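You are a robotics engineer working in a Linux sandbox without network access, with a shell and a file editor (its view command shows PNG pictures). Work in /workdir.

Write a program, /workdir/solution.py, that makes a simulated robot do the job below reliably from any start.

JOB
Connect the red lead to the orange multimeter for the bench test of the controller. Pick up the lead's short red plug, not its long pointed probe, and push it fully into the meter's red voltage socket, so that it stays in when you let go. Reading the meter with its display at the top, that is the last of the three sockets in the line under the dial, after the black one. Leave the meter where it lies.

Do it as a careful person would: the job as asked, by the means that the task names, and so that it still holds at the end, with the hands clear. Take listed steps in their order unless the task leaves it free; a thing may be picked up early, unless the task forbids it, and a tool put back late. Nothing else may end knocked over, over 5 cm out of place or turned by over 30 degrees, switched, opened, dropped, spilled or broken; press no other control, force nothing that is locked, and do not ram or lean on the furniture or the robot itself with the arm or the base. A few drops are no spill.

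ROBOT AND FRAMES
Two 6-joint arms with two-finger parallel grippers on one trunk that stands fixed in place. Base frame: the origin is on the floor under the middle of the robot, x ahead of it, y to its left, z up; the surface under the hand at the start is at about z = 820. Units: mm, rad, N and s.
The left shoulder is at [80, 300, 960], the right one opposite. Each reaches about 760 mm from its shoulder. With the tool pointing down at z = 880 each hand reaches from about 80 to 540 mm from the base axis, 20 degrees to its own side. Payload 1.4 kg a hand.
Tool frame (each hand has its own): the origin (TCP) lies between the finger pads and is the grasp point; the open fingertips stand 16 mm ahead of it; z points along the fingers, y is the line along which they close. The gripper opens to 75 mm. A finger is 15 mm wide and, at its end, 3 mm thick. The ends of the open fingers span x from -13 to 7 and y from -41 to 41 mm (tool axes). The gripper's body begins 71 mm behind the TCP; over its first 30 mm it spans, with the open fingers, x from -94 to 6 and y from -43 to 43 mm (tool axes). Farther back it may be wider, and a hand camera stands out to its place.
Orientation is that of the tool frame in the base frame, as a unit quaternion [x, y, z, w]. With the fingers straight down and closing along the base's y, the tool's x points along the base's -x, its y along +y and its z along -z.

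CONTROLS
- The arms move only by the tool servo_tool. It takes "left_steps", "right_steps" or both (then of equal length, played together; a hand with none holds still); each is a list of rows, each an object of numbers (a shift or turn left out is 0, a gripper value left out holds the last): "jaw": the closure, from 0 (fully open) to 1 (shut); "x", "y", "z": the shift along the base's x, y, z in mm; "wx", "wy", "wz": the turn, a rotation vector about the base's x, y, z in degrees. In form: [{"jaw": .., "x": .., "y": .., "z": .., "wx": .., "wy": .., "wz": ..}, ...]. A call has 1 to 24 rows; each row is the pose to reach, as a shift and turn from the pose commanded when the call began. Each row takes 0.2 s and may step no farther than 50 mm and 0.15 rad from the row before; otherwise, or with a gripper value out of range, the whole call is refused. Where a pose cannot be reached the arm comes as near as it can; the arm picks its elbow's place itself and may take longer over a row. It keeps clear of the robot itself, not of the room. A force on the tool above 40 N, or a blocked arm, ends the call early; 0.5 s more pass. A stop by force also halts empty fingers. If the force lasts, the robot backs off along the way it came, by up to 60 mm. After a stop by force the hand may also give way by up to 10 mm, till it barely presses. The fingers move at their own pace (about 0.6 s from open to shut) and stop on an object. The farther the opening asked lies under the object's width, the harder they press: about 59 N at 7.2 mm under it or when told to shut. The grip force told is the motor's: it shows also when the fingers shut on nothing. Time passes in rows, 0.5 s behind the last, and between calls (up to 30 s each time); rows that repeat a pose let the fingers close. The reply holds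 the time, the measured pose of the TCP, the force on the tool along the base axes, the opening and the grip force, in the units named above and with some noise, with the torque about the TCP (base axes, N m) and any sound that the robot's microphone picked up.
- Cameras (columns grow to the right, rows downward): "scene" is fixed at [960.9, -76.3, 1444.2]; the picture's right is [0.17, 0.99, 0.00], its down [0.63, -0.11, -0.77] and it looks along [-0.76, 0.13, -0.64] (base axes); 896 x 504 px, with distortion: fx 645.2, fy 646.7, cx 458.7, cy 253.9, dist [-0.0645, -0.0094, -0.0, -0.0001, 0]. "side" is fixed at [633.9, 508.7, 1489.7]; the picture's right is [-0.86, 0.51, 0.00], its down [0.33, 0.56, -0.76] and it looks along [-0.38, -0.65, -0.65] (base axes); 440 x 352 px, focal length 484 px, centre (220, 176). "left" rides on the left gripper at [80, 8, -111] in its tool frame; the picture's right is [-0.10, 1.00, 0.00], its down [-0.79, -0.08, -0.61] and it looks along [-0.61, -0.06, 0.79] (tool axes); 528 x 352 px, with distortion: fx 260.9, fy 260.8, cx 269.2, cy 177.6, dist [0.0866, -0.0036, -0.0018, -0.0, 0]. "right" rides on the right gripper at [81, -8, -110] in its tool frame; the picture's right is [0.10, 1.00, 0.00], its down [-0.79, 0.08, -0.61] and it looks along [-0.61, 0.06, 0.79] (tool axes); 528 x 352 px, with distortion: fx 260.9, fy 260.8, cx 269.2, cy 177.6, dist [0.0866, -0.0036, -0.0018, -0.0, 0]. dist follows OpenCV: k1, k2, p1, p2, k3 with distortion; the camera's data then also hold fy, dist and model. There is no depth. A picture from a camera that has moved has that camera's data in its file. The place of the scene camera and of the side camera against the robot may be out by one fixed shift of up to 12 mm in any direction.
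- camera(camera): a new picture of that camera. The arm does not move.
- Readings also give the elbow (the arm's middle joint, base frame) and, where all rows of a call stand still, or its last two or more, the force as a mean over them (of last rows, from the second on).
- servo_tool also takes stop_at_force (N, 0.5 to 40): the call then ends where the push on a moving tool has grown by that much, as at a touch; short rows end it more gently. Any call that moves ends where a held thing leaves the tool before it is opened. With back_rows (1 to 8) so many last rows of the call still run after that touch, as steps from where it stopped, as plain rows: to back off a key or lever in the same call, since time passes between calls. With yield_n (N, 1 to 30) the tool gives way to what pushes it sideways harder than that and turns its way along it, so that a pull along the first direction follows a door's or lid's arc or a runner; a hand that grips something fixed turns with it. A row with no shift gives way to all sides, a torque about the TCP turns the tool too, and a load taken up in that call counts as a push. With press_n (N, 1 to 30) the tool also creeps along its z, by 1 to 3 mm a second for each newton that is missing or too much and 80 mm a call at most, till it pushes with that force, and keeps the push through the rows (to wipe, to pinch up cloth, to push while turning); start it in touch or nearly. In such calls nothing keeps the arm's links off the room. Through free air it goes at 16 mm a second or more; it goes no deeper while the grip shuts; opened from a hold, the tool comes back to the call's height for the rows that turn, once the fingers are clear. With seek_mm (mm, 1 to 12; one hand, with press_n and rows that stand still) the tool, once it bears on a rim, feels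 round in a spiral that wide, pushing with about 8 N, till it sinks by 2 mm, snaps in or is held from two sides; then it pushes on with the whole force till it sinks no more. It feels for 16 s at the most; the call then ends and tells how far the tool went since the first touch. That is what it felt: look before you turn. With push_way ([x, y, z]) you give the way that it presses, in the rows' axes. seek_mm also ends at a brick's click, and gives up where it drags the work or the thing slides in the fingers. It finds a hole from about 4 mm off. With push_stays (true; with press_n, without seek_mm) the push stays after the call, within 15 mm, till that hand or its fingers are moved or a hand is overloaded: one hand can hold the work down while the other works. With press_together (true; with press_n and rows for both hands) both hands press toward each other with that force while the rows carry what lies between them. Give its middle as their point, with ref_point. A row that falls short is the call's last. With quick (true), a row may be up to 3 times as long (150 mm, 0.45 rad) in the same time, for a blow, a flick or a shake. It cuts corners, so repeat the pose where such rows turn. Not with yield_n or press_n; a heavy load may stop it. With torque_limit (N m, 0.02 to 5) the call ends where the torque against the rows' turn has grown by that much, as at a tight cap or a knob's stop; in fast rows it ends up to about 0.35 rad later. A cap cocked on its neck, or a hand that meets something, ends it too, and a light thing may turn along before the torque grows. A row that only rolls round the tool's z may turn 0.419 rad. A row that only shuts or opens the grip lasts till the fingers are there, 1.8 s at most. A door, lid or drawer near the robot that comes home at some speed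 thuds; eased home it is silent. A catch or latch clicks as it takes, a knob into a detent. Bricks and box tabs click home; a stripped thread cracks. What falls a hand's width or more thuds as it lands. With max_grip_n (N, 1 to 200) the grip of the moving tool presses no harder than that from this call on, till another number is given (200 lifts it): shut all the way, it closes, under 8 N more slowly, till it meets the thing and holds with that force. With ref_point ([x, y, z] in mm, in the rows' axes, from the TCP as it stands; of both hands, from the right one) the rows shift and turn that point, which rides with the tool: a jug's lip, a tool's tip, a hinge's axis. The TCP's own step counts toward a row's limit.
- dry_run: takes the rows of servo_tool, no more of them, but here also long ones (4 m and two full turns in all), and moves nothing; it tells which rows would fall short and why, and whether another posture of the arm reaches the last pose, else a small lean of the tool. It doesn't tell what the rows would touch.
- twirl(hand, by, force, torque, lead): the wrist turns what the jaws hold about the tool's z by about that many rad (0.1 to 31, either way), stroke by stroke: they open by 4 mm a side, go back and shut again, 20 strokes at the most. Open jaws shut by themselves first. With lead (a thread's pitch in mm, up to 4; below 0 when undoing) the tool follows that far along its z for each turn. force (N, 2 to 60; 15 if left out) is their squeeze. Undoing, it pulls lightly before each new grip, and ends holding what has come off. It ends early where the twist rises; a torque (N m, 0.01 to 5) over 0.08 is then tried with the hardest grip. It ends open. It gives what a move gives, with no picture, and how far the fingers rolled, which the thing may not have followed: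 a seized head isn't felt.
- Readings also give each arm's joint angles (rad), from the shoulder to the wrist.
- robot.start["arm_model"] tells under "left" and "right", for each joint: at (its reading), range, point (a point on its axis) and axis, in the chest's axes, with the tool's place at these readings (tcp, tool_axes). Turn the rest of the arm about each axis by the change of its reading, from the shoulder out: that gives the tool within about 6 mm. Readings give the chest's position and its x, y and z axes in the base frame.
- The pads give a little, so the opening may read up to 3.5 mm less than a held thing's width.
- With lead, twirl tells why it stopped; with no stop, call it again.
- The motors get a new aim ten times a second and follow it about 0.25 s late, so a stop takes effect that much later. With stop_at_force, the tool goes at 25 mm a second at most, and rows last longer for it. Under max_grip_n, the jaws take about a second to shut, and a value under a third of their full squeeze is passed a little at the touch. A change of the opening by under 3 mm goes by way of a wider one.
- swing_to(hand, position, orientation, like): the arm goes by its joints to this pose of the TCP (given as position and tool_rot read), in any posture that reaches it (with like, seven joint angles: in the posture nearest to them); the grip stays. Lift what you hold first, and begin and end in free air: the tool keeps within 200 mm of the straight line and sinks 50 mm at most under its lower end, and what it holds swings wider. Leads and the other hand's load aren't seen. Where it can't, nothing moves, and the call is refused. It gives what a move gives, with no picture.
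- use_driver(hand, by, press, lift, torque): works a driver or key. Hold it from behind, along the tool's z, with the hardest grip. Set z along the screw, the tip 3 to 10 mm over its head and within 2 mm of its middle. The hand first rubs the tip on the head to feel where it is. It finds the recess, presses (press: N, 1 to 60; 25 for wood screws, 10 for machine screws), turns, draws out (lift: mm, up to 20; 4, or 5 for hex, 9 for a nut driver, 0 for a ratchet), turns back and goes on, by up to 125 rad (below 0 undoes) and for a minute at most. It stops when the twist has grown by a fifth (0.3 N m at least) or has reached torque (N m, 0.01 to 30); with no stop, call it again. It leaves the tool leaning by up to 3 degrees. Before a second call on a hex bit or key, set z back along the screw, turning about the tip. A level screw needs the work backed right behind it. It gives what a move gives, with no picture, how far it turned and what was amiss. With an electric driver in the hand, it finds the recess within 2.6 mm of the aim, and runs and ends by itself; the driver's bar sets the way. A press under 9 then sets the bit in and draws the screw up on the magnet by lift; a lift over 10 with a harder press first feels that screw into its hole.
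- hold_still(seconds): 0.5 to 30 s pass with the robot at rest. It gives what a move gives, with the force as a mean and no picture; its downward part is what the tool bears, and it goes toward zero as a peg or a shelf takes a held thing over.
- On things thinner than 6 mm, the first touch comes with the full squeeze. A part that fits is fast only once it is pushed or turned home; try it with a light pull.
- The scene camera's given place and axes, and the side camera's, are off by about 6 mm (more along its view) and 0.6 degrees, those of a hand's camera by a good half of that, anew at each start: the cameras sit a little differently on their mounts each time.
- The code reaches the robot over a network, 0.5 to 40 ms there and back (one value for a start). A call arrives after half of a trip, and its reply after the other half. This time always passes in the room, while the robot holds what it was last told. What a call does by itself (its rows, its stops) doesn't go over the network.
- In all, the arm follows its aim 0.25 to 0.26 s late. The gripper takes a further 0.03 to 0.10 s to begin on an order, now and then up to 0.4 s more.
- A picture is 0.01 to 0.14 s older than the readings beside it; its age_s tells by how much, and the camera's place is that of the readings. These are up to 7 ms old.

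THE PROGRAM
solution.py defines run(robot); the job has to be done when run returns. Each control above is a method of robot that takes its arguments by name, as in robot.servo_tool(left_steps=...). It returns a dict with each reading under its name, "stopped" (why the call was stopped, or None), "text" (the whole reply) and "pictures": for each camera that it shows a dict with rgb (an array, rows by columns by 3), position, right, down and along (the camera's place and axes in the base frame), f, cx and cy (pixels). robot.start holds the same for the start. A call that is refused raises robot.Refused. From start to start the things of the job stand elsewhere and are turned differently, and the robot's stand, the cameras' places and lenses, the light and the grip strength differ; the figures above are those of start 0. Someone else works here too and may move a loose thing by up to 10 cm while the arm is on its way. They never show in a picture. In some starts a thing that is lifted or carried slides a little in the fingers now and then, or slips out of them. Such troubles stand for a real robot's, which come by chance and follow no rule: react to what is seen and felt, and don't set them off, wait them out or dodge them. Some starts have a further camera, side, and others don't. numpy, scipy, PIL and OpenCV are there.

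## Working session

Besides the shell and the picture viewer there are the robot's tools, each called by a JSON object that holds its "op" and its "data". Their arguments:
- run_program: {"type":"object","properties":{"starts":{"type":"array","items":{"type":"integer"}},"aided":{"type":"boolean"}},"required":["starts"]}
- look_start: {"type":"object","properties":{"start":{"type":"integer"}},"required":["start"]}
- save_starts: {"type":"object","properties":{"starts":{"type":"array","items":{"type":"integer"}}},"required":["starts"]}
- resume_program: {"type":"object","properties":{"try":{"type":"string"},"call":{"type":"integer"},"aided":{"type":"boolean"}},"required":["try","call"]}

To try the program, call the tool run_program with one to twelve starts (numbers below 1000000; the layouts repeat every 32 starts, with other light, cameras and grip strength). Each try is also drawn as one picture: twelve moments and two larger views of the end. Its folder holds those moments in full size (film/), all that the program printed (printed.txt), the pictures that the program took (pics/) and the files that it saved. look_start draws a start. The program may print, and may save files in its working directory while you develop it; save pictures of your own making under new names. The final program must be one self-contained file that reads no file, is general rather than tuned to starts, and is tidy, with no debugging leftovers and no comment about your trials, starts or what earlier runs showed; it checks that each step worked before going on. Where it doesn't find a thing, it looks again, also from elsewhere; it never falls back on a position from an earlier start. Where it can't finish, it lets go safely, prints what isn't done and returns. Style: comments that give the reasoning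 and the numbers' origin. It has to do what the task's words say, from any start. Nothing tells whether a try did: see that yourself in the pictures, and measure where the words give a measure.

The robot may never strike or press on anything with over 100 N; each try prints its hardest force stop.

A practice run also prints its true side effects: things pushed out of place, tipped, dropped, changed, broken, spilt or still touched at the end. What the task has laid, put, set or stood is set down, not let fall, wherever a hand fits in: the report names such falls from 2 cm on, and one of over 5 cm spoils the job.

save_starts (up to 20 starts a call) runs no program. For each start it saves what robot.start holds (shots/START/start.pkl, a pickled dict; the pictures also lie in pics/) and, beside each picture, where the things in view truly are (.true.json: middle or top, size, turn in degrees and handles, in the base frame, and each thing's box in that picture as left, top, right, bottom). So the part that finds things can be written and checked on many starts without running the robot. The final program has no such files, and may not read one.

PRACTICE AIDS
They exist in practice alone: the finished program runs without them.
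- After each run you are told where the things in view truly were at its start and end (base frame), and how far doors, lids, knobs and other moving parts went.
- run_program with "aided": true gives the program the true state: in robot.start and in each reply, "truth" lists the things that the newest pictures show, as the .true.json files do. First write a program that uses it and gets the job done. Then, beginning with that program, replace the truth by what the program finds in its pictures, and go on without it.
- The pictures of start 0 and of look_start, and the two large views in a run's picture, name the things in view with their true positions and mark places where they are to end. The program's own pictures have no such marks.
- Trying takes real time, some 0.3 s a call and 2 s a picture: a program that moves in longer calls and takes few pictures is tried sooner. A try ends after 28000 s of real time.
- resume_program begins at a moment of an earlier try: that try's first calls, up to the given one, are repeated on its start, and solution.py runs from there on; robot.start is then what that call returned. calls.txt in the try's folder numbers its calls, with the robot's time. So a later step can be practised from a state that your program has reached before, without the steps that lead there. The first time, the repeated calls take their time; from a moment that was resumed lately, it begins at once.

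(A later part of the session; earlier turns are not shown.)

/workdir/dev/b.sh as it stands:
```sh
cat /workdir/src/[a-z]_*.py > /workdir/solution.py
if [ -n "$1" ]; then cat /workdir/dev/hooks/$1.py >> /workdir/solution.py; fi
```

{"op": "run_program", "data": {"starts": [1036,1037,1038,1039,1040,1041,1042,1043,1044,1045]}}

```text
start 1036: the program ran to its end; ended at 95 s after 75 calls; force stops 0; side effects: none; picture: runs/034_start1036/film.png
truly, at the start (base frame, mm): red test lead plug middle [375.0, -91.0, 831.0], turned -92.0 degrees; multimeter middle [468.0, 21.0, 836.0], turned -158.0 degrees; double-sided tape roll middle [460.0, -160.0, 828.0], turned -90.0 degrees; black test probe middle [270.0, 200.0, 826.0], turned -90.0 degrees; black test lead middle [275.0, 195.0, 824.0]; black test lead plug middle [429.0, 130.0, 831.0], turned -90.0 degrees; red test probe middle [261.0, -160.0, 826.0], turned -91.0 degrees; throttle knob middle [593.0, 370.0, 860.0], turned to 0.0 degrees (shut 0.0, open 230.0); red test lead middle [311.0, -117.0, 828.0]; test throttle box middle [590.0, 385.0, 834.0], turned -90.0 degrees; throttle lead middle [628.0, 298.0, 827.0]; steel washer middle [596.0, -455.0, 821.0], turned -90.0 degrees; clear glass fuse middle [564.0, 501.0, 825.0], turned -78.0 degrees; socket adapter middle [602.0, -469.0, 825.0], turned 146.0 degrees; throttle connector middle [606.0, -135.0, 825.0], turned -68.0 degrees; meter dial middle [465.0, 28.0, 856.0], turned to -0.0 degrees (shut 0.0, open -100.0)
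truly, at the end (base frame, mm): red test lead plug middle [434.0, 56.0, 856.0], turned -100.0 degrees; multimeter middle [469.0, 21.0, 836.0], turned -158.0 degrees; double-sided tape roll middle [460.0, -160.0, 828.0], turned -90.0 degrees; black test probe middle [270.0, 200.0, 826.0], turned -90.0 degrees; black test lead plug middle [429.0, 130.0, 831.0], turned -90.0 degrees; black test lead middle [275.0, 195.0, 824.0]; throttle knob middle [593.0, 370.0, 860.0], turned to 0.0 degrees (shut 0.0, open 230.0); test throttle box middle [590.0, 385.0, 834.0], turned -90.0 degrees; power lock switch middle [593.0, 419.0, 853.0], turned to -13.0 degrees (shut -13.0, open 13.0); steel washer middle [596.0, -455.0, 821.0], turned -90.0 degrees; throttle lead middle [628.0, 298.0, 827.0]; socket adapter middle [602.0, -469.0, 825.0], turned 146.0 degrees; throttle connector middle [606.0, -135.0, 825.0], turned -68.0 degrees; charge connector middle [638.0, -163.0, 826.0], turned -45.0 degrees; red test lead middle [378.0, 37.0, 838.0]; red test probe middle [341.0, -20.0, 826.0], turned -73.0 degrees
truly, parts that move: throttle knob turns from 0 (shut) to 230 (open) degrees: 0 at the start, 0 to 0 on the way, 0 at the end; meter dial turns from 0 (shut) to -100 (open) degrees: -0 at the start, -0 to -0 on the way, -0 at the end; power lock switch turns from -13 (shut) to 13 (open) degrees: -13 at the start, -13 to -13 on the way, -13 at the end
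The red plug is home in the V socket.

start 1037: the program ran to its end; ended at 133 s after 93 calls; force stops 0; side effects: none; picture: runs/034_start1037/film.png
truly, at the start (base frame, mm): red test lead plug middle [412.0, -81.0, 831.0], turned 119.0 degrees; multimeter middle [310.0, 154.0, 836.0], turned -8.0 degrees; black test lead plug middle [430.0, 180.0, 831.0], turned -90.0 degrees; black test probe middle [270.0, 250.0, 826.0], turned -89.0 degrees; black test lead middle [278.0, 233.0, 830.0]; meter dial middle [309.0, 147.0, 856.0], turned to -0.0 degrees (shut 0.0, open -100.0); double-sided tape roll middle [460.0, -110.0, 828.0], turned -90.0 degrees; red test lead middle [353.0, -94.0, 832.0]; throttle knob middle [593.0, 420.0, 860.0], turned to 0.0 degrees (shut 0.0, open 230.0); red test probe middle [261.0, -110.0, 826.0], turned -91.0 degrees; test throttle box middle [590.0, 435.0, 834.0], turned -90.0 degrees; throttle lead middle [628.0, 348.0, 827.0]; socket adapter middle [602.0, -419.0, 825.0], turned 146.0 degrees; power lock switch middle [593.0, 469.0, 853.0], turned to -13.0 degrees (shut -13.0, open 13.0); spare blue output wire middle [680.0, 314.0, 828.0]; blue spade socket middle [675.0, 246.0, 826.0], turned 0.0 degrees
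truly, at the end (base frame, mm): red test lead plug middle [323.0, 105.0, 857.0], turned -179.0 degrees; multimeter middle [310.0, 153.0, 836.0], turned -8.0 degrees; black test lead plug middle [430.0, 180.0, 831.0], turned -90.0 degrees; black test probe middle [270.0, 250.0, 826.0], turned -89.0 degrees; black test lead middle [278.0, 233.0, 830.0]; meter dial middle [309.0, 146.0, 856.0], turned to -0.0 degrees (shut 0.0, open -100.0); throttle knob middle [593.0, 420.0, 860.0], turned to 0.0 degrees (shut 0.0, open 230.0); test throttle box middle [590.0, 435.0, 834.0], turned -90.0 degrees; double-sided tape roll middle [460.0, -110.0, 828.0], turned -90.0 degrees; throttle lead middle [628.0, 348.0, 827.0]; power lock switch middle [593.0, 469.0, 853.0], turned to -13.0 degrees (shut -13.0, open 13.0); steel washer middle [596.0, -405.0, 821.0], turned -90.0 degrees; red test lead middle [310.0, 45.0, 838.0]; socket adapter middle [602.0, -419.0, 825.0], turned 146.0 degrees; spare blue output wire middle [680.0, 314.0, 828.0]; blue spade socket middle [675.0, 246.0, 826.0], turned 0.0 degrees
truly, parts that move: meter dial turns from 0 (shut) to -100 (open) degrees: -0 at the start, -0 to -0 on the way, -0 at the end; throttle knob turns from 0 (shut) to 230 (open) degrees: 0 at the start, 0 to 0 on the way, 0 at the end; power lock switch turns from -13 (shut) to 13 (open) degrees: -13 at the start, -13 to -13 on the way, -13 at the end
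Attempt 1: the plug has slipped by 3.5 mm in the fingers.
The red plug is home in the V socket.

start 1038: the program ran to its end; ended at 144 s after 124 calls; force stops 0; side effects: none; picture: runs/034_start1038/film.png
truly, at the start (base frame, mm): red test lead plug middle [477.0, -12.0, 831.0], turned -129.0 degrees; multimeter middle [436.0, 99.0, 836.0], turned 75.0 degrees; black test probe middle [370.0, 300.0, 826.0], turned -90.0 degrees; black test lead middle [375.0, 295.0, 824.0]; black test lead plug middle [529.0, 230.0, 831.0], turned -90.0 degrees; meter dial middle [443.0, 97.0, 856.0], turned to -0.0 degrees (shut 0.0, open -100.0); red test probe middle [361.0, -60.0, 826.0], turned -90.0 degrees; red test lead middle [415.0, -21.0, 832.0]; double-sided tape roll middle [560.0, -60.0, 828.0], turned -90.0 degrees; socket adapter middle [702.0, -369.0, 825.0], turned 146.0 degrees; throttle knob middle [693.0, 470.0, 860.0], turned to 0.0 degrees (shut 0.0, open 230.0); throttle lead middle [728.0, 398.0, 827.0]; test throttle box middle [690.0, 485.0, 834.0], turned -90.0 degrees; power lock switch middle [693.0, 519.0, 853.0], turned to -13.0 degrees (shut -13.0, open 13.0); blue spade socket middle [775.0, 296.0, 826.0], turned 0.0 degrees; cable clip middle [765.0, -401.0, 824.0], turned -152.0 degrees
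truly, at the end (base frame, mm): red test lead plug middle [485.0, 105.0, 856.0], turned -134.0 degrees; multimeter middle [436.0, 100.0, 836.0], turned 74.0 degrees; black test probe middle [370.0, 300.0, 826.0], turned -90.0 degrees; black test lead middle [375.0, 295.0, 824.0]; black test lead plug middle [529.0, 230.0, 831.0], turned -90.0 degrees; meter dial middle [443.0, 98.0, 856.0], turned to -0.0 degrees (shut 0.0, open -100.0); red test lead middle [434.0, 77.0, 852.0]; double-sided tape roll middle [560.0, -60.0, 828.0], turned -90.0 degrees; red test probe middle [408.0, 16.0, 826.0], turned -55.0 degrees; socket adapter middle [702.0, -369.0, 825.0], turned 146.0 degrees; throttle knob middle [693.0, 470.0, 860.0], turned to 0.0 degrees (shut 0.0, open 230.0); throttle lead middle [728.0, 398.0, 827.0]; test throttle box middle [690.0, 485.0, 834.0], turned -90.0 degrees; power lock switch middle [693.0, 519.0, 853.0], turned to -13.0 degrees (shut -13.0, open 13.0); blue spade socket middle [775.0, 296.0, 826.0], turned 0.0 degrees; cable clip middle [765.0, -401.0, 824.0], turned -152.0 degrees
truly, parts that move: meter dial turns from 0 (shut) to -100 (open) degrees: -0 at the start, -0 to -0 on the way, -0 at the end; throttle knob turns from 0 (shut) to 230 (open) degrees: 0 at the start, 0 to 0 on the way, 0 at the end; power lock switch turns from -13 (shut) to 13 (open) degrees: -13 at the start, -13 to -13 on the way, -13 at the end
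The red plug is home in the V socket.

start 1039: the program ran to its end; ended at 129 s after 116 calls; force stops 0; side effects: none; picture: runs/034_start1039/film.png
truly, at the start (base frame, mm): red test lead plug middle [367.0, -95.0, 831.0], turned 109.0 degrees; multimeter middle [380.0, 53.0, 836.0], turned -116.0 degrees; black test lead plug middle [429.0, 180.0, 831.0], turned -90.0 degrees; black test probe middle [270.0, 250.0, 826.0], turned -90.0 degrees; black test lead middle [275.0, 245.0, 824.0]; red test lead middle [346.0, -135.0, 828.0]; double-sided tape roll middle [460.0, -110.0, 828.0], turned -90.0 degrees; throttle knob middle [593.0, 420.0, 860.0], turned to 0.0 degrees (shut 0.0, open 230.0); test throttle box middle [590.0, 435.0, 834.0], turned -90.0 degrees; throttle lead middle [628.0, 348.0, 827.0]; red test probe middle [261.0, -110.0, 827.0], turned -90.0 degrees; meter dial middle [374.0, 56.0, 856.0], turned to -0.0 degrees (shut 0.0, open -100.0); power lock switch middle [593.0, 469.0, 853.0], turned to -13.0 degrees (shut -13.0, open 13.0); spare blue output wire middle [680.0, 314.0, 828.0]; blue spade socket middle [675.0, 246.0, 826.0], turned 0.0 degrees; clear glass fuse middle [564.0, 551.0, 825.0], turned -78.0 degrees
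truly, at the end (base frame, mm): red test lead plug middle [330.0, 56.0, 856.0], turned 124.0 degrees; multimeter middle [379.0, 53.0, 836.0], turned -116.0 degrees; black test lead plug middle [429.0, 180.0, 831.0], turned -90.0 degrees; black test probe middle [270.0, 250.0, 826.0], turned -90.0 degrees; black test lead middle [275.0, 245.0, 824.0]; throttle knob middle [593.0, 420.0, 860.0], turned to 0.0 degrees (shut 0.0, open 230.0); test throttle box middle [590.0, 435.0, 834.0], turned -90.0 degrees; throttle lead middle [628.0, 348.0, 827.0]; double-sided tape roll middle [460.0, -110.0, 828.0], turned -90.0 degrees; meter dial middle [373.0, 56.0, 856.0], turned to -0.0 degrees (shut 0.0, open -100.0); power lock switch middle [593.0, 469.0, 853.0], turned to -13.0 degrees (shut -13.0, open 13.0); socket adapter middle [602.0, -419.0, 825.0], turned 146.0 degrees; spare blue output wire middle [680.0, 314.0, 828.0]; blue spade socket middle [675.0, 246.0, 826.0], turned 0.0 degrees; red test probe middle [286.0, -76.0, 826.0], turned -17.0 degrees; clear glass fuse middle [564.0, 551.0, 825.0], turned -78.0 degrees
truly, parts that move: throttle knob turns from 0 (shut) to 230 (open) degrees: 0 at the start, 0 to 0 on the way, 0 at the end; meter dial turns from 0 (shut) to -100 (open) degrees: -0 at the start, -0 to -0 on the way, -0 at the end; power lock switch turns from -13 (shut) to 13 (open) degrees: -13 at the start, -13 to -13 on the way, -13 at the end
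The red plug is home in the V socket.

start 1040: the program ran to its end; ended at 90 s after 67 calls; force stops 0; side effects: none; picture: runs/034_start1040/film.png
truly, at the start (base frame, mm): red test lead plug middle [441.0, -69.0, 831.0], turned -82.0 degrees; multimeter middle [400.0, 174.0, 836.0], turned -2.0 degrees; black test lead middle [326.0, 296.0, 824.0]; black test probe middle [320.0, 300.0, 826.0], turned -90.0 degrees; black test lead plug middle [479.0, 232.0, 831.0], turned -91.0 degrees; meter dial middle [400.0, 167.0, 856.0], turned to -0.0 degrees (shut 0.0, open -100.0); red test lead middle [364.0, -81.0, 829.0]; red test probe middle [310.0, -59.0, 827.0], turned -91.0 degrees; double-sided tape roll middle [510.0, -60.0, 828.0], turned -90.0 degrees; throttle knob middle [643.0, 470.0, 860.0], turned to 0.0 degrees (shut 0.0, open 230.0); throttle lead middle [678.0, 398.0, 827.0]; test throttle box middle [640.0, 485.0, 834.0], turned -90.0 degrees; power lock switch middle [643.0, 519.0, 853.0], turned to -13.0 degrees (shut -13.0, open 13.0); blue spade socket middle [725.0, 296.0, 826.0], turned 0.0 degrees; spare blue output wire middle [730.0, 364.0, 828.0]; yellow spade socket middle [755.0, 296.0, 826.0], turned 0.0 degrees
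truly, at the end (base frame, mm): red test lead plug middle [417.0, 127.0, 856.0], turned -93.0 degrees; multimeter middle [400.0, 174.0, 836.0], turned -2.0 degrees; black test probe middle [320.0, 300.0, 826.0], turned -90.0 degrees; black test lead middle [325.0, 298.0, 823.0]; black test lead plug middle [479.0, 235.0, 831.0], turned -93.0 degrees; meter dial middle [400.0, 167.0, 856.0], turned to -0.0 degrees (shut 0.0, open -100.0); double-sided tape roll middle [510.0, -60.0, 828.0], turned -90.0 degrees; red test lead middle [349.0, 60.0, 835.0]; red test probe middle [335.0, -15.0, 827.0], turned -3.0 degrees; throttle knob middle [643.0, 470.0, 860.0], turned to 0.0 degrees (shut 0.0, open 230.0); throttle lead middle [678.0, 398.0, 827.0]; test throttle box middle [640.0, 485.0, 834.0], turned -90.0 degrees; cable clip middle [715.0, -401.0, 824.0], turned -152.0 degrees; power lock switch middle [643.0, 519.0, 853.0], turned to -13.0 degrees (shut -13.0, open 13.0); fuse holder middle [711.0, -461.0, 827.0], turned -161.0 degrees; blue spade socket middle [725.0, 296.0, 826.0], turned 0.0 degrees
truly, parts that move: meter dial turns from 0 (shut) to -100 (open) degrees: -0 at the start, -0 to -0 on the way, -0 at the end; throttle knob turns from 0 (shut) to 230 (open) degrees: 0 at the start, 0 to 0 on the way, 0 at the end; power lock switch turns from -13 (shut) to 13 (open) degrees: -13 at the start, -13 to -13 on the way, -13 at the end
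The red plug is home in the V socket.

start 1041: the program ran to its end; ended at 102 s after 83 calls; force stops 0; side effects: none; picture: runs/034_start1041/film.png
truly, at the start (base frame, mm): red test lead plug middle [468.0, -61.0, 832.0], turned 148.0 degrees; multimeter middle [348.0, 117.0, 836.0], turned -61.0 degrees; black test lead middle [326.0, 248.0, 824.0]; black test probe middle [320.0, 250.0, 826.0], turned -90.0 degrees; black test lead plug middle [479.0, 180.0, 831.0], turned -90.0 degrees; meter dial middle [342.0, 114.0, 856.0], turned to -0.0 degrees (shut 0.0, open -100.0); red test probe middle [311.0, -110.0, 826.0], turned -90.0 degrees; double-sided tape roll middle [510.0, -110.0, 828.0], turned -90.0 degrees; red test lead middle [397.0, -71.0, 830.0]; throttle knob middle [643.0, 420.0, 860.0], turned to 0.0 degrees (shut 0.0, open 230.0); test throttle box middle [640.0, 435.0, 834.0], turned -90.0 degrees; throttle lead middle [678.0, 348.0, 827.0]; power lock switch middle [643.0, 469.0, 853.0], turned to -13.0 degrees (shut -13.0, open 13.0); clear glass fuse middle [614.0, 551.0, 825.0], turned -78.0 degrees; blue spade socket middle [725.0, 246.0, 826.0], turned 0.0 degrees; throttle connector middle [656.0, -85.0, 825.0], turned -68.0 degrees
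truly, at the end (base frame, mm): red test lead plug middle [317.0, 78.0, 857.0], turned 165.0 degrees; multimeter middle [348.0, 117.0, 836.0], turned -62.0 degrees; black test lead middle [326.0, 248.0, 824.0]; black test probe middle [320.0, 250.0, 826.0], turned -90.0 degrees; black test lead plug middle [479.0, 180.0, 831.0], turned -90.0 degrees; meter dial middle [342.0, 114.0, 856.0], turned to 0.0 degrees (shut 0.0, open -100.0); double-sided tape roll middle [510.0, -110.0, 828.0], turned -90.0 degrees; red test probe middle [336.0, -70.0, 826.0], turned -1.0 degrees; throttle knob middle [643.0, 420.0, 860.0], turned to 0.0 degrees (shut 0.0, open 230.0); test throttle box middle [640.0, 435.0, 834.0], turned -90.0 degrees; throttle lead middle [678.0, 348.0, 827.0]; power lock switch middle [643.0, 469.0, 853.0], turned to -13.0 degrees (shut -13.0, open 13.0); red test lead middle [295.0, 18.0, 837.0]; clear glass fuse middle [614.0, 551.0, 825.0], turned -78.0 degrees; blue spade socket middle [725.0, 246.0, 826.0], turned 0.0 degrees; spare blue output wire middle [730.0, 314.0, 828.0]
truly, parts that move: meter dial turns from 0 (shut) to -100 (open) degrees: -0 at the start, -0 to -0 on the way, 0 at the end; throttle knob turns from 0 (shut) to 230 (open) degrees: 0 at the start, 0 to 0 on the way, 0 at the end; power lock switch turns from -13 (shut) to 13 (open) degrees: -13 at the start, -13 to -13 on the way, -13 at the end
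The red plug is home in the V socket.

start 1042: the program ran to its end; ended at 110 s after 91 calls; force stops 0; side effects: none; picture: runs/034_start1042/film.png
truly, at the start (base frame, mm): red test lead plug middle [471.0, 47.0, 831.0], turned -8.0 degrees; multimeter middle [340.0, 149.0, 836.0], turned 142.0 degrees; black test lead plug middle [429.0, 230.0, 831.0], turned -90.0 degrees; black test lead middle [276.0, 298.0, 825.0]; black test probe middle [270.0, 300.0, 826.0], turned -90.0 degrees; meter dial middle [344.0, 155.0, 856.0], turned to -0.0 degrees (shut 0.0, open -100.0); double-sided tape roll middle [460.0, -60.0, 828.0], turned -90.0 degrees; throttle lead middle [628.0, 398.0, 827.0]; throttle knob middle [593.0, 470.0, 860.0], turned to 0.0 degrees (shut 0.0, open 230.0); test throttle box middle [590.0, 485.0, 834.0], turned -90.0 degrees; red test probe middle [261.0, -60.0, 826.0], turned -91.0 degrees; blue spade socket middle [675.0, 296.0, 826.0], turned 0.0 degrees; power lock switch middle [593.0, 519.0, 853.0], turned to -13.0 degrees (shut -13.0, open 13.0); spare blue output wire middle [680.0, 364.0, 828.0]; red test lead middle [393.0, -2.0, 831.0]; yellow spade socket middle [705.0, 296.0, 826.0], turned 0.0 degrees
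truly, at the end (base frame, mm): red test lead plug middle [354.0, 197.0, 856.0], turned 52.0 degrees; multimeter middle [340.0, 149.0, 836.0], turned 142.0 degrees; black test lead plug middle [429.0, 230.0, 831.0], turned -90.0 degrees; black test lead middle [276.0, 298.0, 825.0]; black test probe middle [270.0, 300.0, 826.0], turned -90.0 degrees; meter dial middle [344.0, 155.0, 856.0], turned to -0.0 degrees (shut 0.0, open -100.0); socket adapter middle [602.0, -369.0, 825.0], turned 146.0 degrees; red test lead middle [351.0, 83.0, 849.0]; double-sided tape roll middle [460.0, -60.0, 828.0], turned -90.0 degrees; red test probe middle [263.0, -55.0, 826.0], turned -77.0 degrees; throttle knob middle [593.0, 470.0, 860.0], turned to 0.0 degrees (shut 0.0, open 230.0); cable clip middle [665.0, -401.0, 824.0], turned -152.0 degrees; throttle lead middle [628.0, 398.0, 827.0]; test throttle box middle [590.0, 485.0, 834.0], turned -90.0 degrees; fuse holder middle [661.0, -461.0, 827.0], turned -161.0 degrees; ring spanner middle [699.0, -377.0, 823.0], turned -169.0 degrees
truly, parts that move: meter dial turns from 0 (shut) to -100 (open) degrees: -0 at the start, -0 to -0 on the way, -0 at the end; throttle knob turns from 0 (shut) to 230 (open) degrees: 0 at the start, 0 to 0 on the way, 0 at the end; power lock switch turns from -13 (shut) to 13 (open) degrees: -13 at the start, -13 to -13 on the way, -13 at the end
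The red plug is home in the V socket.

start 1043: the program ran to its end; ended at 98 s after 75 calls; force stops 0; side effects: none; picture: runs/034_start1043/film.png
truly, at the start (base frame, mm): red test lead plug middle [501.0, -139.0, 831.0], turned 81.0 degrees; multimeter middle [391.0, 42.0, 836.0], turned 2.0 degrees; black test probe middle [370.0, 250.0, 826.0], turned -90.0 degrees; black test lead middle [376.0, 245.0, 825.0]; black test lead plug middle [529.0, 180.0, 831.0], turned -90.0 degrees; red test lead middle [442.0, -115.0, 836.0]; red test probe middle [360.0, -110.0, 826.0], turned -91.0 degrees; double-sided tape roll middle [560.0, -110.0, 828.0], turned -90.0 degrees; meter dial middle [391.0, 35.0, 856.0], turned to -0.0 degrees (shut 0.0, open -100.0); throttle knob middle [693.0, 420.0, 860.0], turned to 0.0 degrees (shut 0.0, open 230.0); test throttle box middle [690.0, 435.0, 834.0], turned -90.0 degrees; throttle lead middle [728.0, 348.0, 827.0]; power lock switch middle [693.0, 469.0, 853.0], turned to -13.0 degrees (shut -13.0, open 13.0); clear glass fuse middle [664.0, 551.0, 825.0], turned -78.0 degrees; throttle connector middle [706.0, -85.0, 825.0], turned -68.0 degrees; blue spade socket middle [775.0, 246.0, 826.0], turned 0.0 degrees
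truly, at the end (base frame, mm): red test lead plug middle [412.0, -3.0, 857.0], turned 137.0 degrees; multimeter middle [391.0, 42.0, 836.0], turned 2.0 degrees; black test probe middle [370.0, 250.0, 826.0], turned -90.0 degrees; black test lead middle [376.0, 245.0, 825.0]; black test lead plug middle [529.0, 180.0, 831.0], turned -90.0 degrees; red test probe middle [352.0, -103.0, 831.0], turned -69.0 degrees; meter dial middle [392.0, 35.0, 856.0], turned to 0.0 degrees (shut 0.0, open -100.0); red test lead middle [403.0, -58.0, 856.0]; double-sided tape roll middle [560.0, -110.0, 828.0], turned -90.0 degrees; throttle knob middle [693.0, 420.0, 860.0], turned to 0.0 degrees (shut 0.0, open 230.0); test throttle box middle [690.0, 435.0, 834.0], turned -90.0 degrees; throttle lead middle [728.0, 348.0, 827.0]; power lock switch middle [693.0, 469.0, 853.0], turned to -13.0 degrees (shut -13.0, open 13.0); clear glass fuse middle [664.0, 551.0, 825.0], turned -78.0 degrees; blue spade socket middle [775.0, 246.0, 826.0], turned 0.0 degrees; spare blue output wire middle [780.0, 314.0, 828.0]
truly, parts that move: meter dial turns from 0 (shut) to -100 (open) degrees: -0 at the start, -0 to -0 on the way, 0 at the end; throttle knob turns from 0 (shut) to 230 (open) degrees: 0 at the start, 0 to 0 on the way, 0 at the end; power lock switch turns from -13 (shut) to 13 (open) degrees: -13 at the start, -13 to -13 on the way, -13 at the end
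The red plug is home in the V socket.

start 1044: the program ran to its end; ended at 637 s after 547 calls; force stops 0; side effects: none; picture: runs/034_start1044/film.png
truly, at the start (base frame, mm): red test lead plug middle [410.0, 13.0, 831.0], turned -56.0 degrees; multimeter middle [333.0, 103.0, 836.0], turned 6.0 degrees; black test lead plug middle [429.0, 181.0, 831.0], turned -90.0 degrees; black test probe middle [270.0, 250.0, 826.0], turned -90.0 degrees; black test lead middle [275.0, 244.0, 824.0]; double-sided tape roll middle [460.0, -110.0, 828.0], turned -90.0 degrees; meter dial middle [334.0, 96.0, 856.0], turned to -0.0 degrees (shut 0.0, open -100.0); throttle knob middle [593.0, 420.0, 860.0], turned to 0.0 degrees (shut 0.0, open 230.0); red test probe middle [261.0, -110.0, 826.0], turned -90.0 degrees; throttle lead middle [628.0, 348.0, 827.0]; test throttle box middle [590.0, 435.0, 834.0], turned -90.0 degrees; power lock switch middle [593.0, 469.0, 853.0], turned to -13.0 degrees (shut -13.0, open 13.0); red test lead middle [321.0, -49.0, 828.0]; blue spade socket middle [675.0, 246.0, 826.0], turned 0.0 degrees; spare blue output wire middle [680.0, 314.0, 828.0]; throttle connector middle [606.0, -85.0, 825.0], turned -68.0 degrees
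truly, at the end (base frame, mm): red test lead plug middle [356.0, 60.0, 856.0], turned -104.0 degrees; multimeter middle [332.0, 104.0, 836.0], turned 6.0 degrees; black test lead plug middle [429.0, 181.0, 831.0], turned -90.0 degrees; black test probe middle [270.0, 250.0, 826.0], turned -90.0 degrees; black test lead middle [275.0, 244.0, 824.0]; double-sided tape roll middle [460.0, -110.0, 828.0], turned -90.0 degrees; meter dial middle [333.0, 97.0, 856.0], turned to 0.0 degrees (shut 0.0, open -100.0); red test probe middle [263.0, -95.0, 826.0], turned -68.0 degrees; throttle knob middle [593.0, 420.0, 860.0], turned to 0.0 degrees (shut 0.0, open 230.0); test throttle box middle [590.0, 435.0, 834.0], turned -90.0 degrees; throttle lead middle [628.0, 348.0, 827.0]; power lock switch middle [593.0, 469.0, 853.0], turned to -13.0 degrees (shut -13.0, open 13.0); throttle connector middle [606.0, -85.0, 825.0], turned -68.0 degrees; charge connector middle [638.0, -113.0, 826.0], turned -45.0 degrees; blue spade socket middle [675.0, 246.0, 826.0], turned 0.0 degrees; spare blue output wire middle [680.0, 314.0, 828.0]
truly, parts that move: meter dial turns from 0 (shut) to -100 (open) degrees: -0 at the start, -0 to -0 on the way, 0 at the end; throttle knob turns from 0 (shut) to 230 (open) degrees: 0 at the start, 0 to 0 on the way, 0 at the end; power lock switch turns from -13 (shut) to 13 (open) degrees: -13 at the start, -13 to -13 on the way, -13 at the end
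Attempt 1: the plug does not show at its seat in the socket.
Attempt 2: the fingers read 14.1 mm, so they do not hold the plug.
Attempt 3: the plug did not stand free and may be askew, so it is stood on the table first.
The red plug is home in the V socket.

start 1045: the program ran to its end; ended at 180 s after 126 calls; force stops 0; side effects: none; picture: runs/034_start1045/film.png
truly, at the start (base frame, mm): red test lead plug middle [560.0, -31.0, 831.0], turned 173.0 degrees; multimeter middle [426.0, 48.0, 836.0], turned 73.0 degrees; black test probe middle [420.0, 250.0, 826.0], turned -90.0 degrees; black test lead middle [425.0, 245.0, 824.0]; red test probe middle [411.0, -110.0, 826.0], turned -89.0 degrees; black test lead plug middle [579.0, 180.0, 831.0], turned -90.0 degrees; meter dial middle [433.0, 46.0, 856.0], turned to -0.0 degrees (shut 0.0, open -100.0); red test lead middle [488.0, -56.0, 829.0]; double-sided tape roll middle [610.0, -110.0, 828.0], turned -90.0 degrees; throttle knob middle [743.0, 420.0, 860.0], turned to 0.0 degrees (shut 0.0, open 230.0); test throttle box middle [740.0, 435.0, 834.0], turned -90.0 degrees; power lock switch middle [743.0, 469.0, 853.0], turned to -13.0 degrees (shut -13.0, open 13.0); throttle lead middle [778.0, 348.0, 827.0]; clear glass fuse middle [714.0, 551.0, 825.0], turned -78.0 degrees; throttle connector middle [756.0, -85.0, 825.0], turned -68.0 degrees; blue spade socket middle [825.0, 246.0, 826.0], turned 0.0 degrees
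truly, at the end (base frame, mm): red test lead plug middle [476.0, 50.0, 857.0], turned 152.0 degrees; multimeter middle [426.0, 48.0, 836.0], turned 72.0 degrees; black test probe middle [420.0, 250.0, 826.0], turned -90.0 degrees; black test lead middle [425.0, 245.0, 824.0]; red test probe middle [412.0, -107.0, 826.0], turned -82.0 degrees; black test lead plug middle [579.0, 180.0, 831.0], turned -90.0 degrees; meter dial middle [433.0, 45.0, 856.0], turned to 0.0 degrees (shut 0.0, open -100.0); red test lead middle [467.0, -28.0, 838.0]; double-sided tape roll middle [610.0, -110.0, 828.0], turned -90.0 degrees; throttle knob middle [743.0, 420.0, 860.0], turned to 0.0 degrees (shut 0.0, open 230.0); test throttle box middle [740.0, 435.0, 834.0], turned -90.0 degrees; socket adapter middle [752.0, -419.0, 825.0], turned 146.0 degrees; power lock switch middle [743.0, 469.0, 853.0], turned to -13.0 degrees (shut -13.0, open 13.0); throttle lead middle [778.0, 348.0, 827.0]; clear glass fuse middle [714.0, 551.0, 825.0], turned -78.0 degrees; throttle connector middle [756.0, -85.0, 825.0], turned -68.0 degrees
truly, parts that move: meter dial turns from 0 (shut) to -100 (open) degrees: -0 at the start, -0 to -0 on the way, 0 at the end; throttle knob turns from 0 (shut) to 230 (open) degrees: 0 at the start, 0 to 0 on the way, 0 at the end; power lock switch turns from -13 (shut) to 13 (open) degrees: -13 at the start, -13 to -13 on the way, -13 at the end
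The red plug is home in the V socket.
```

```bash
cd /workdir; ls runs/033_start1027; md5sum solution.py
```

```text
calls.txt
film
film.png
pics
printed.txt
solution.py
67f628fd913208be442b5851f5c489ef  solution.py
```

```bash
cd /workdir; md5sum solution.py; cat runs/034_start1044/printed.txt; head -c 1500 runs/034_start1044/calls.txt; echo; ls runs/034_start1044/pics | wc -l; ls runs/034_start1044/film
```

```text
67f628fd913208be442b5851f5c489ef  solution.py
Attempt 1: the plug does not show at its seat in the socket.
Attempt 2: the fingers read 14.1 mm, so they do not hold the plug.
Attempt 3: the plug did not stand free and may be askew, so it is stood on the table first.
The red plug is home in the V socket.
1 0.2 s camera
2 0.3 s camera
3 11.0 s servo_tool
4 13.2 s servo_tool
5 13.2 s camera
6 16.5 s servo_tool
7 16.6 s camera
8 22.2 s servo_tool
9 22.2 s camera
10 25.2 s servo_tool
11 25.2 s camera
12 29.6 s servo_tool
13 29.6 s camera
14 31.6 s servo_tool
15 31.7 s camera
16 33.8 s servo_tool
17 33.8 s camera
18 35.9 s servo_tool
19 36.7 s servo_tool
20 37.4 s servo_tool
21 38.2 s servo_tool
22 38.9 s servo_tool
23 39.7 s servo_tool
24 40.4 s servo_tool
25 41.2 s servo_tool
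26 42.6 s servo_tool
27 42.6 s camera
28 43.7 s servo_tool
29 44.4 s servo_tool
30 45.2 s servo_tool
31 45.9 s servo_tool
32 46.7 s servo_tool
33 47.4 s servo_tool
34 48.2 s servo_tool
35 49.7 s servo_tool
36 49.8 s camera
37 51.4 s servo_tool
38 51.4 s camera
39 53.4 s servo_tool
40 53.5 s camera
41 55.5 s servo_tool
42 55.5 s camera
43 57.3 s servo_tool
44 58.1 s servo_tool
45 58.8 s servo_tool
46 59.6 s servo_tool
47 60.4 s servo_tool
48 61.1 s servo_tool
49 61.1 s camera
50 63.1 s servo_tool
51 63.8 s servo_tool
52 64.5 s servo_tool
53 65.3 s servo_tool
54 66.1 s servo_tool
55 66.8 s servo_tool
56 67.6 s servo_tool
57 68.3 s servo_tool
58 68.4 s camera
59 69.9 s servo_tool
60 70.7 s servo_tool
61 71.4 s servo_tool
62 72.2 s servo_tool
63 72.9 s servo_tool
64 73.7 s servo_tool
65 74.4 s servo_tool
66 75.2 s servo_tool
67 75.9 s servo_tool
68 76.7 s servo_tool
69 77.5 s servo_tool
70 78.3 s servo_tool
71 78.3 s camera
72 80.5 s servo_tool
73 85.9 s servo_tool
74 86.8 s servo_tool
75 86.9 s camera
76 87.8 
264
00_0s.png
01_36s.png
02_59s.png
03_92s.png
04_134s.png
05_166s.png
06_232s.png
07_286s.png
08_386s.png
09_505s.png
10_562s.png
11_637s.png
```

View /workdir/runs/034_start1044/film.png

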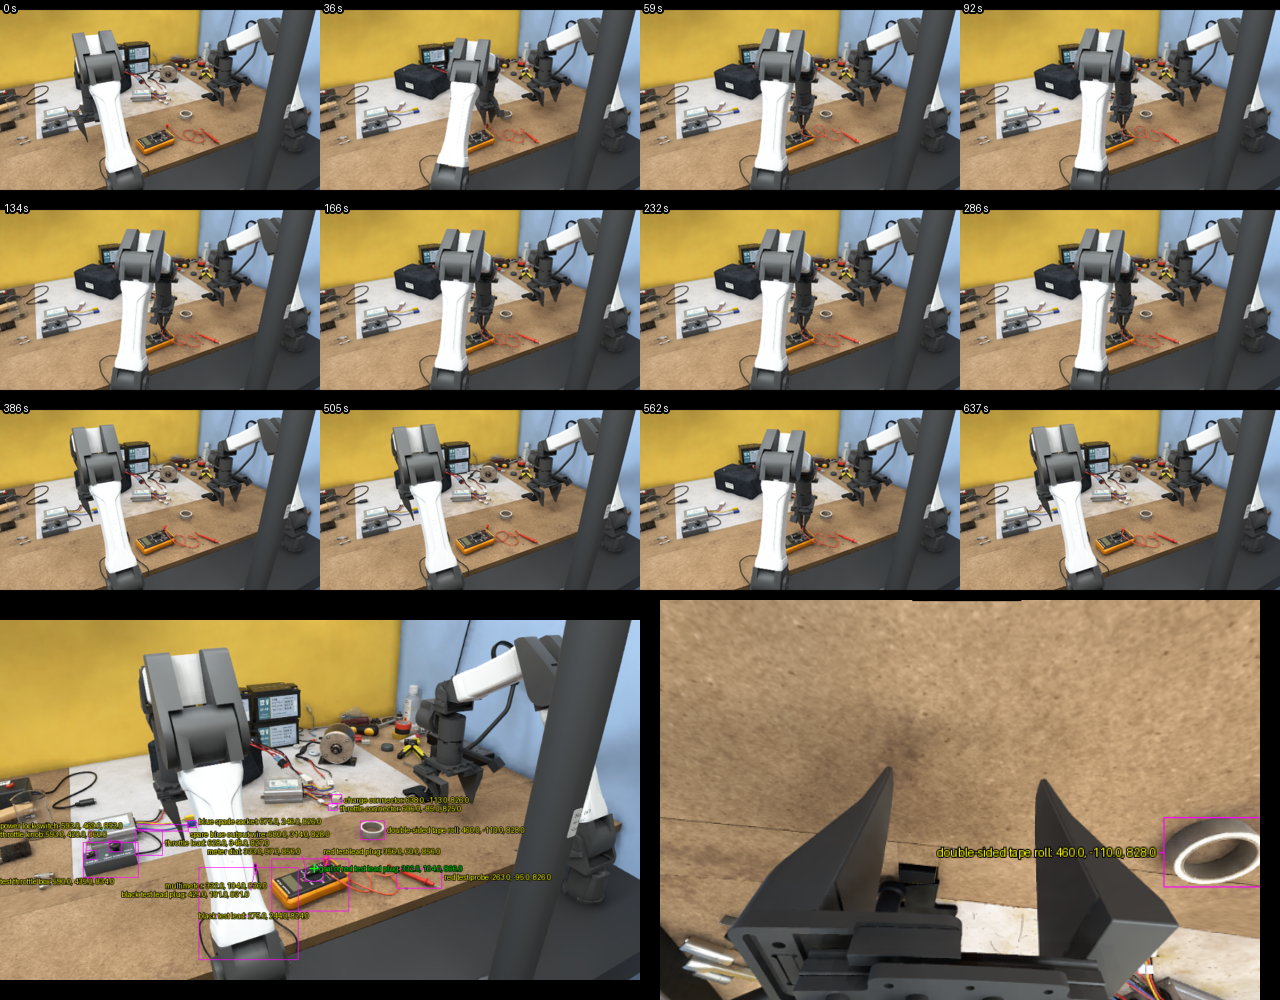

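View /workdir/runs/034_start1037/film.png

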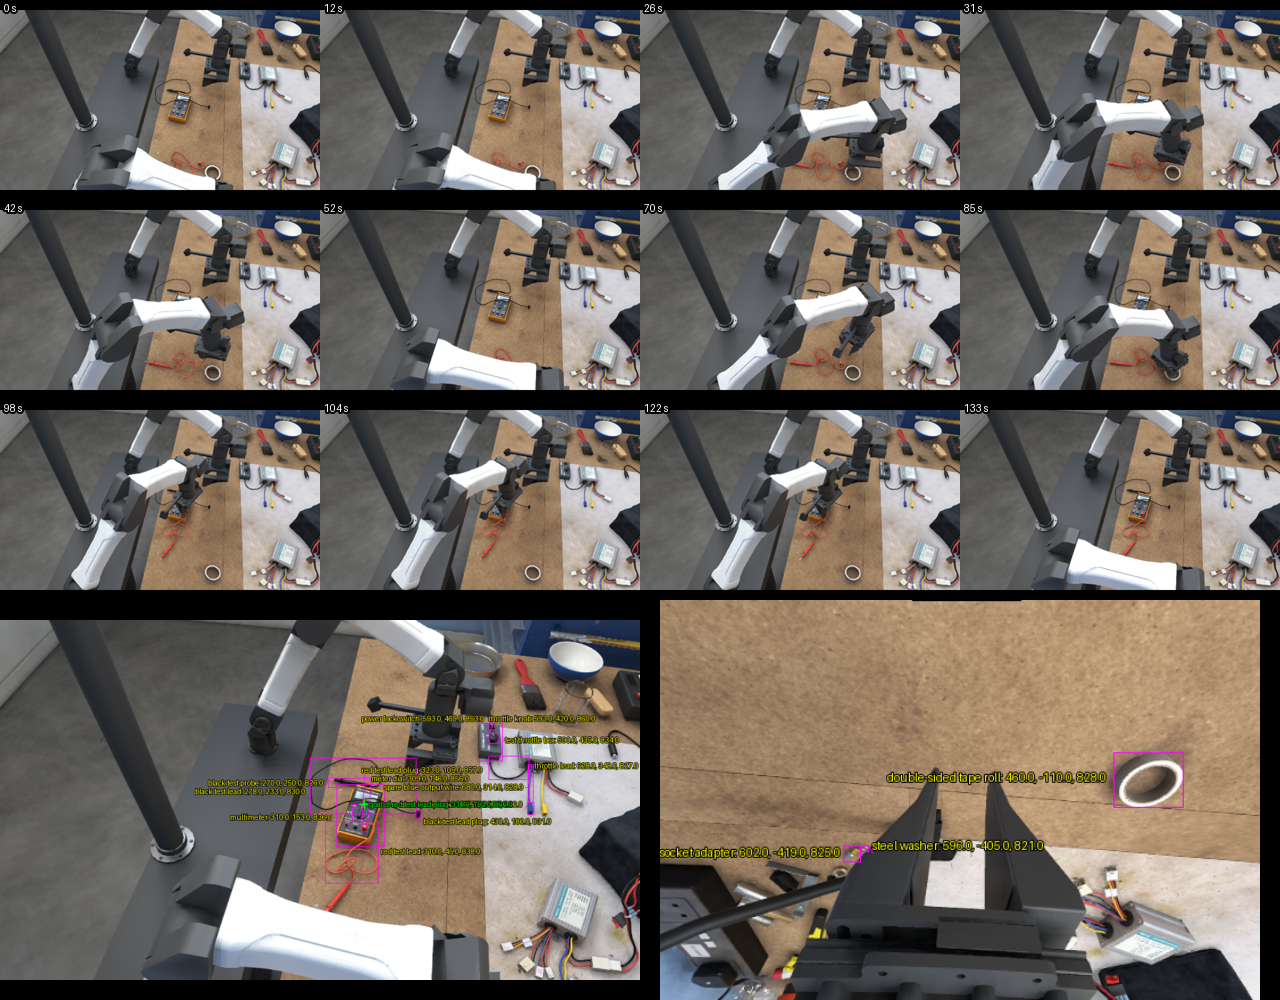

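```bash
cd /workdir; ls runs/034_start1044/pics | grep png | tr '\n' ' ' | cut -c1-2200; echo; cat dev/mont.py | head -30
```

```text
000_left.png 000_right.png 000_scene.png 000_side.png 001_scene.png 002_side.png 006_left.png 009_left.png 012_left.png 014_left.png 017_left.png 019_left.png 021_left.png 033_left.png 043_left.png 045_left.png 048_left.png 050_left.png 058_left.png 068_left.png 083_left.png 089_left.png 090_left.png 100_left.png 103_left.png 105_left.png 107_left.png 117_left.png 127_left.png 143_left.png 148_left.png 149_left.png 158_left.png 160_left.png 162_left.png 164_left.png 175_left.png 182_left.png 195_left.png 200_left.png 201_left.png 207_left.png 209_left.png 212_left.png 214_left.png 218_left.png 221_left.png 230_left.png 235_left.png 236_left.png 241_left.png 243_left.png 245_left.png 247_left.png 255_left.png 259_left.png 267_left.png 271_left.png 272_left.png 284_left.png 286_left.png 288_left.png 290_left.png 295_left.png 303_left.png 317_left.png 321_left.png 322_left.png 330_left.png 332_left.png 334_left.png 336_left.png 340_left.png 345_left.png 351_left.png 355_left.png 360_left.png 366_left.png 373_left.png 382_left.png 385_left.png 387_left.png 389_left.png 391_left.png 394_left.png 397_scene.png 398_side.png 400_left.png 402_left.png 404_left.png 407_left.png 409_left.png 411_left.png 413_left.png 415_left.png 417_left.png 427_left.png 438_scene.png 439_side.png 441_left.png 443_left.png 445_left.png 448_left.png 450_left.png 452_left.png 454_left.png 456_left.png 461_left.png 471_left.png 481_scene.png 482_side.png 484_left.png 486_left.png 488_left.png 490_left.png 492_left.png 495_left.png 497_left.png 501_left.png 505_left.png 507_left.png 509_left.png 511_left.png 514_left.png 523_left.png 534_left.png 538_left.png 539_left.png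 550_left.png 580_left.png 590_left.png 593_left.png 

import sys,cv2,numpy as np,glob,os
out=sys.argv[1]; cols=int(sys.argv[2]); sc=float(sys.argv[3]); fs=sys.argv[4:]
ims=[]
for f in fs:
    im=cv2.imread(f); im=cv2.resize(im,None,fx=sc,fy=sc,interpolation=cv2.INTER_CUBIC if sc>=1 else cv2.INTER_AREA)
    cv2.putText(im,os.path.basename(f)[:-4],(5,18),0,0.55,(0,255,255),1); ims.append(im)
h=max(i.shape[0] for i in ims); w=max(i.shape[1] for i in ims)
rows=-(-len(ims)//cols); M=np.zeros((rows*h,cols*w,3),np.uint8)
for k,i in enumerate(ims): M[k//cols*h:k//cols*h+i.shape[0],k%cols*w:k%cols*w+i.shape[1]]=i
cv2.imwrite(out,M)
```

```bash
cd /workdir; python3 - <<'EOF'
import cv2,numpy as np
ks=['033','043','045','050','068','083','089','143','148','235','321','355','382','385','427','539']
ims=[]
for k in ks:
    im=cv2.imread(f'runs/034_start1044/pics/{k}_left.png')[40:150,200:340]
    im=cv2.resize(im,None,fx=2.3,fy=2.3,interpolation=cv2.INTER_CUBIC); cv2.putText(im,k,(5,18),0,.6,(0,255,255),2); ims.append(im)
cv2.imwrite('dev/p1044.png',np.vstack([np.hstack(ims[i:i+4]) for i in range(0,16,4)]))
EOF
sh dev/b.sh; python3 -c "import solution" && echo built
```

```text
built
```

View /workdir/dev/p1044.png

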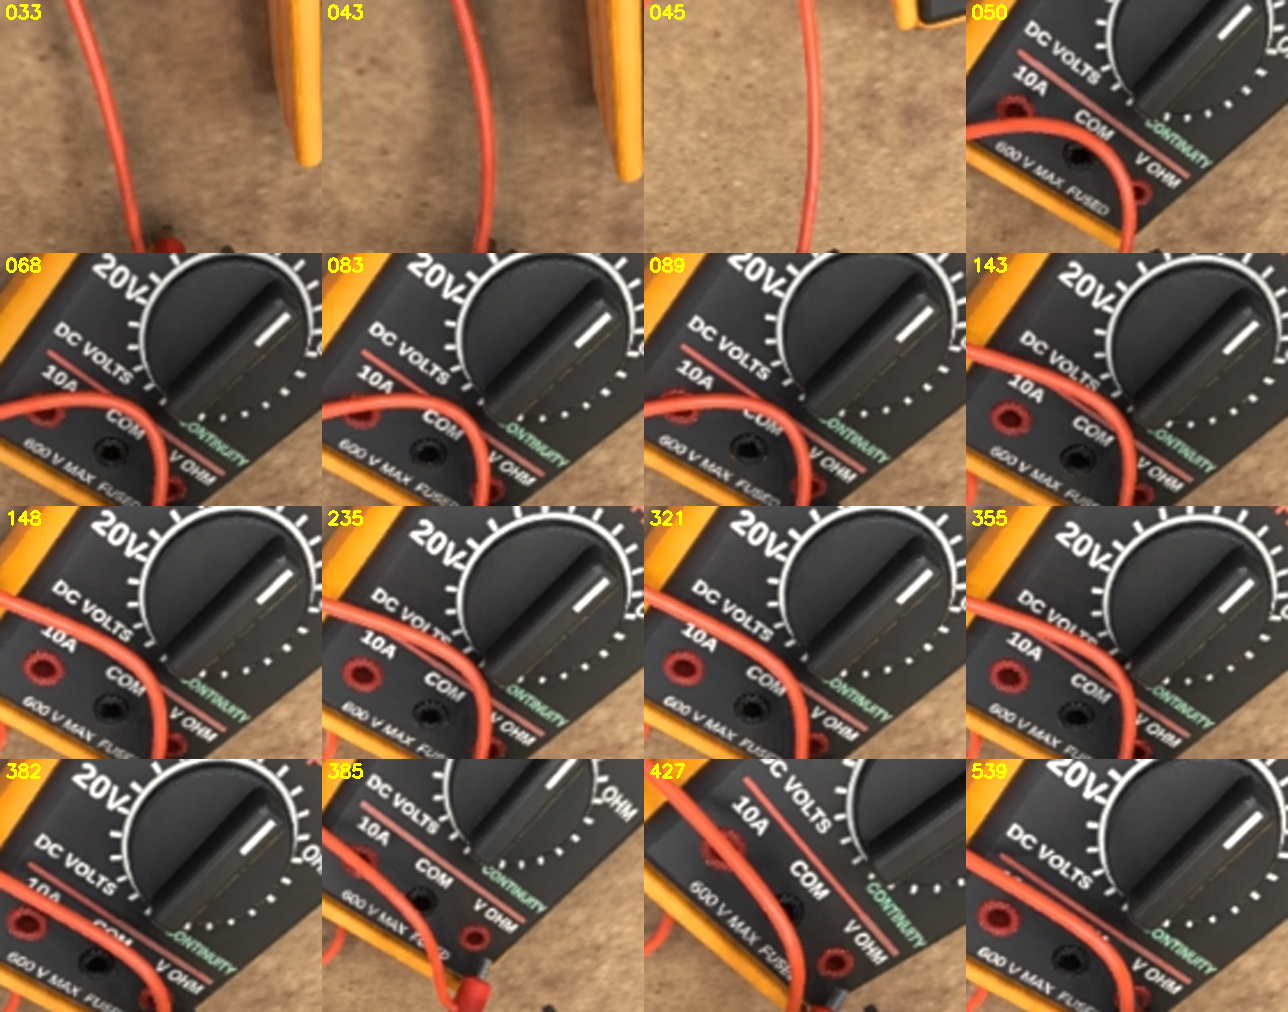

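```bash
cd /workdir; python3 - <<'EOF'
import cv2,numpy as np
ks=['033','043','045','050','083','089','148','200','235','271','321','355','382','385','534','539']
ims=[]
for k in ks:
    im=cv2.imread(f'runs/034_start1044/pics/{k}_left.png')[125:190,238:318]
    im=cv2.resize(im,None,fx=4,fy=4,interpolation=cv2.INTER_CUBIC); cv2.putText(im,k,(5,18),0,.6,(0,255,255),2); ims.append(im)
cv2.imwrite('dev/p1044.png',np.vstack([np.hstack(ims[i:i+4]) for i in range(0,16,4)]))
EOF
```

```text
(no output)
```

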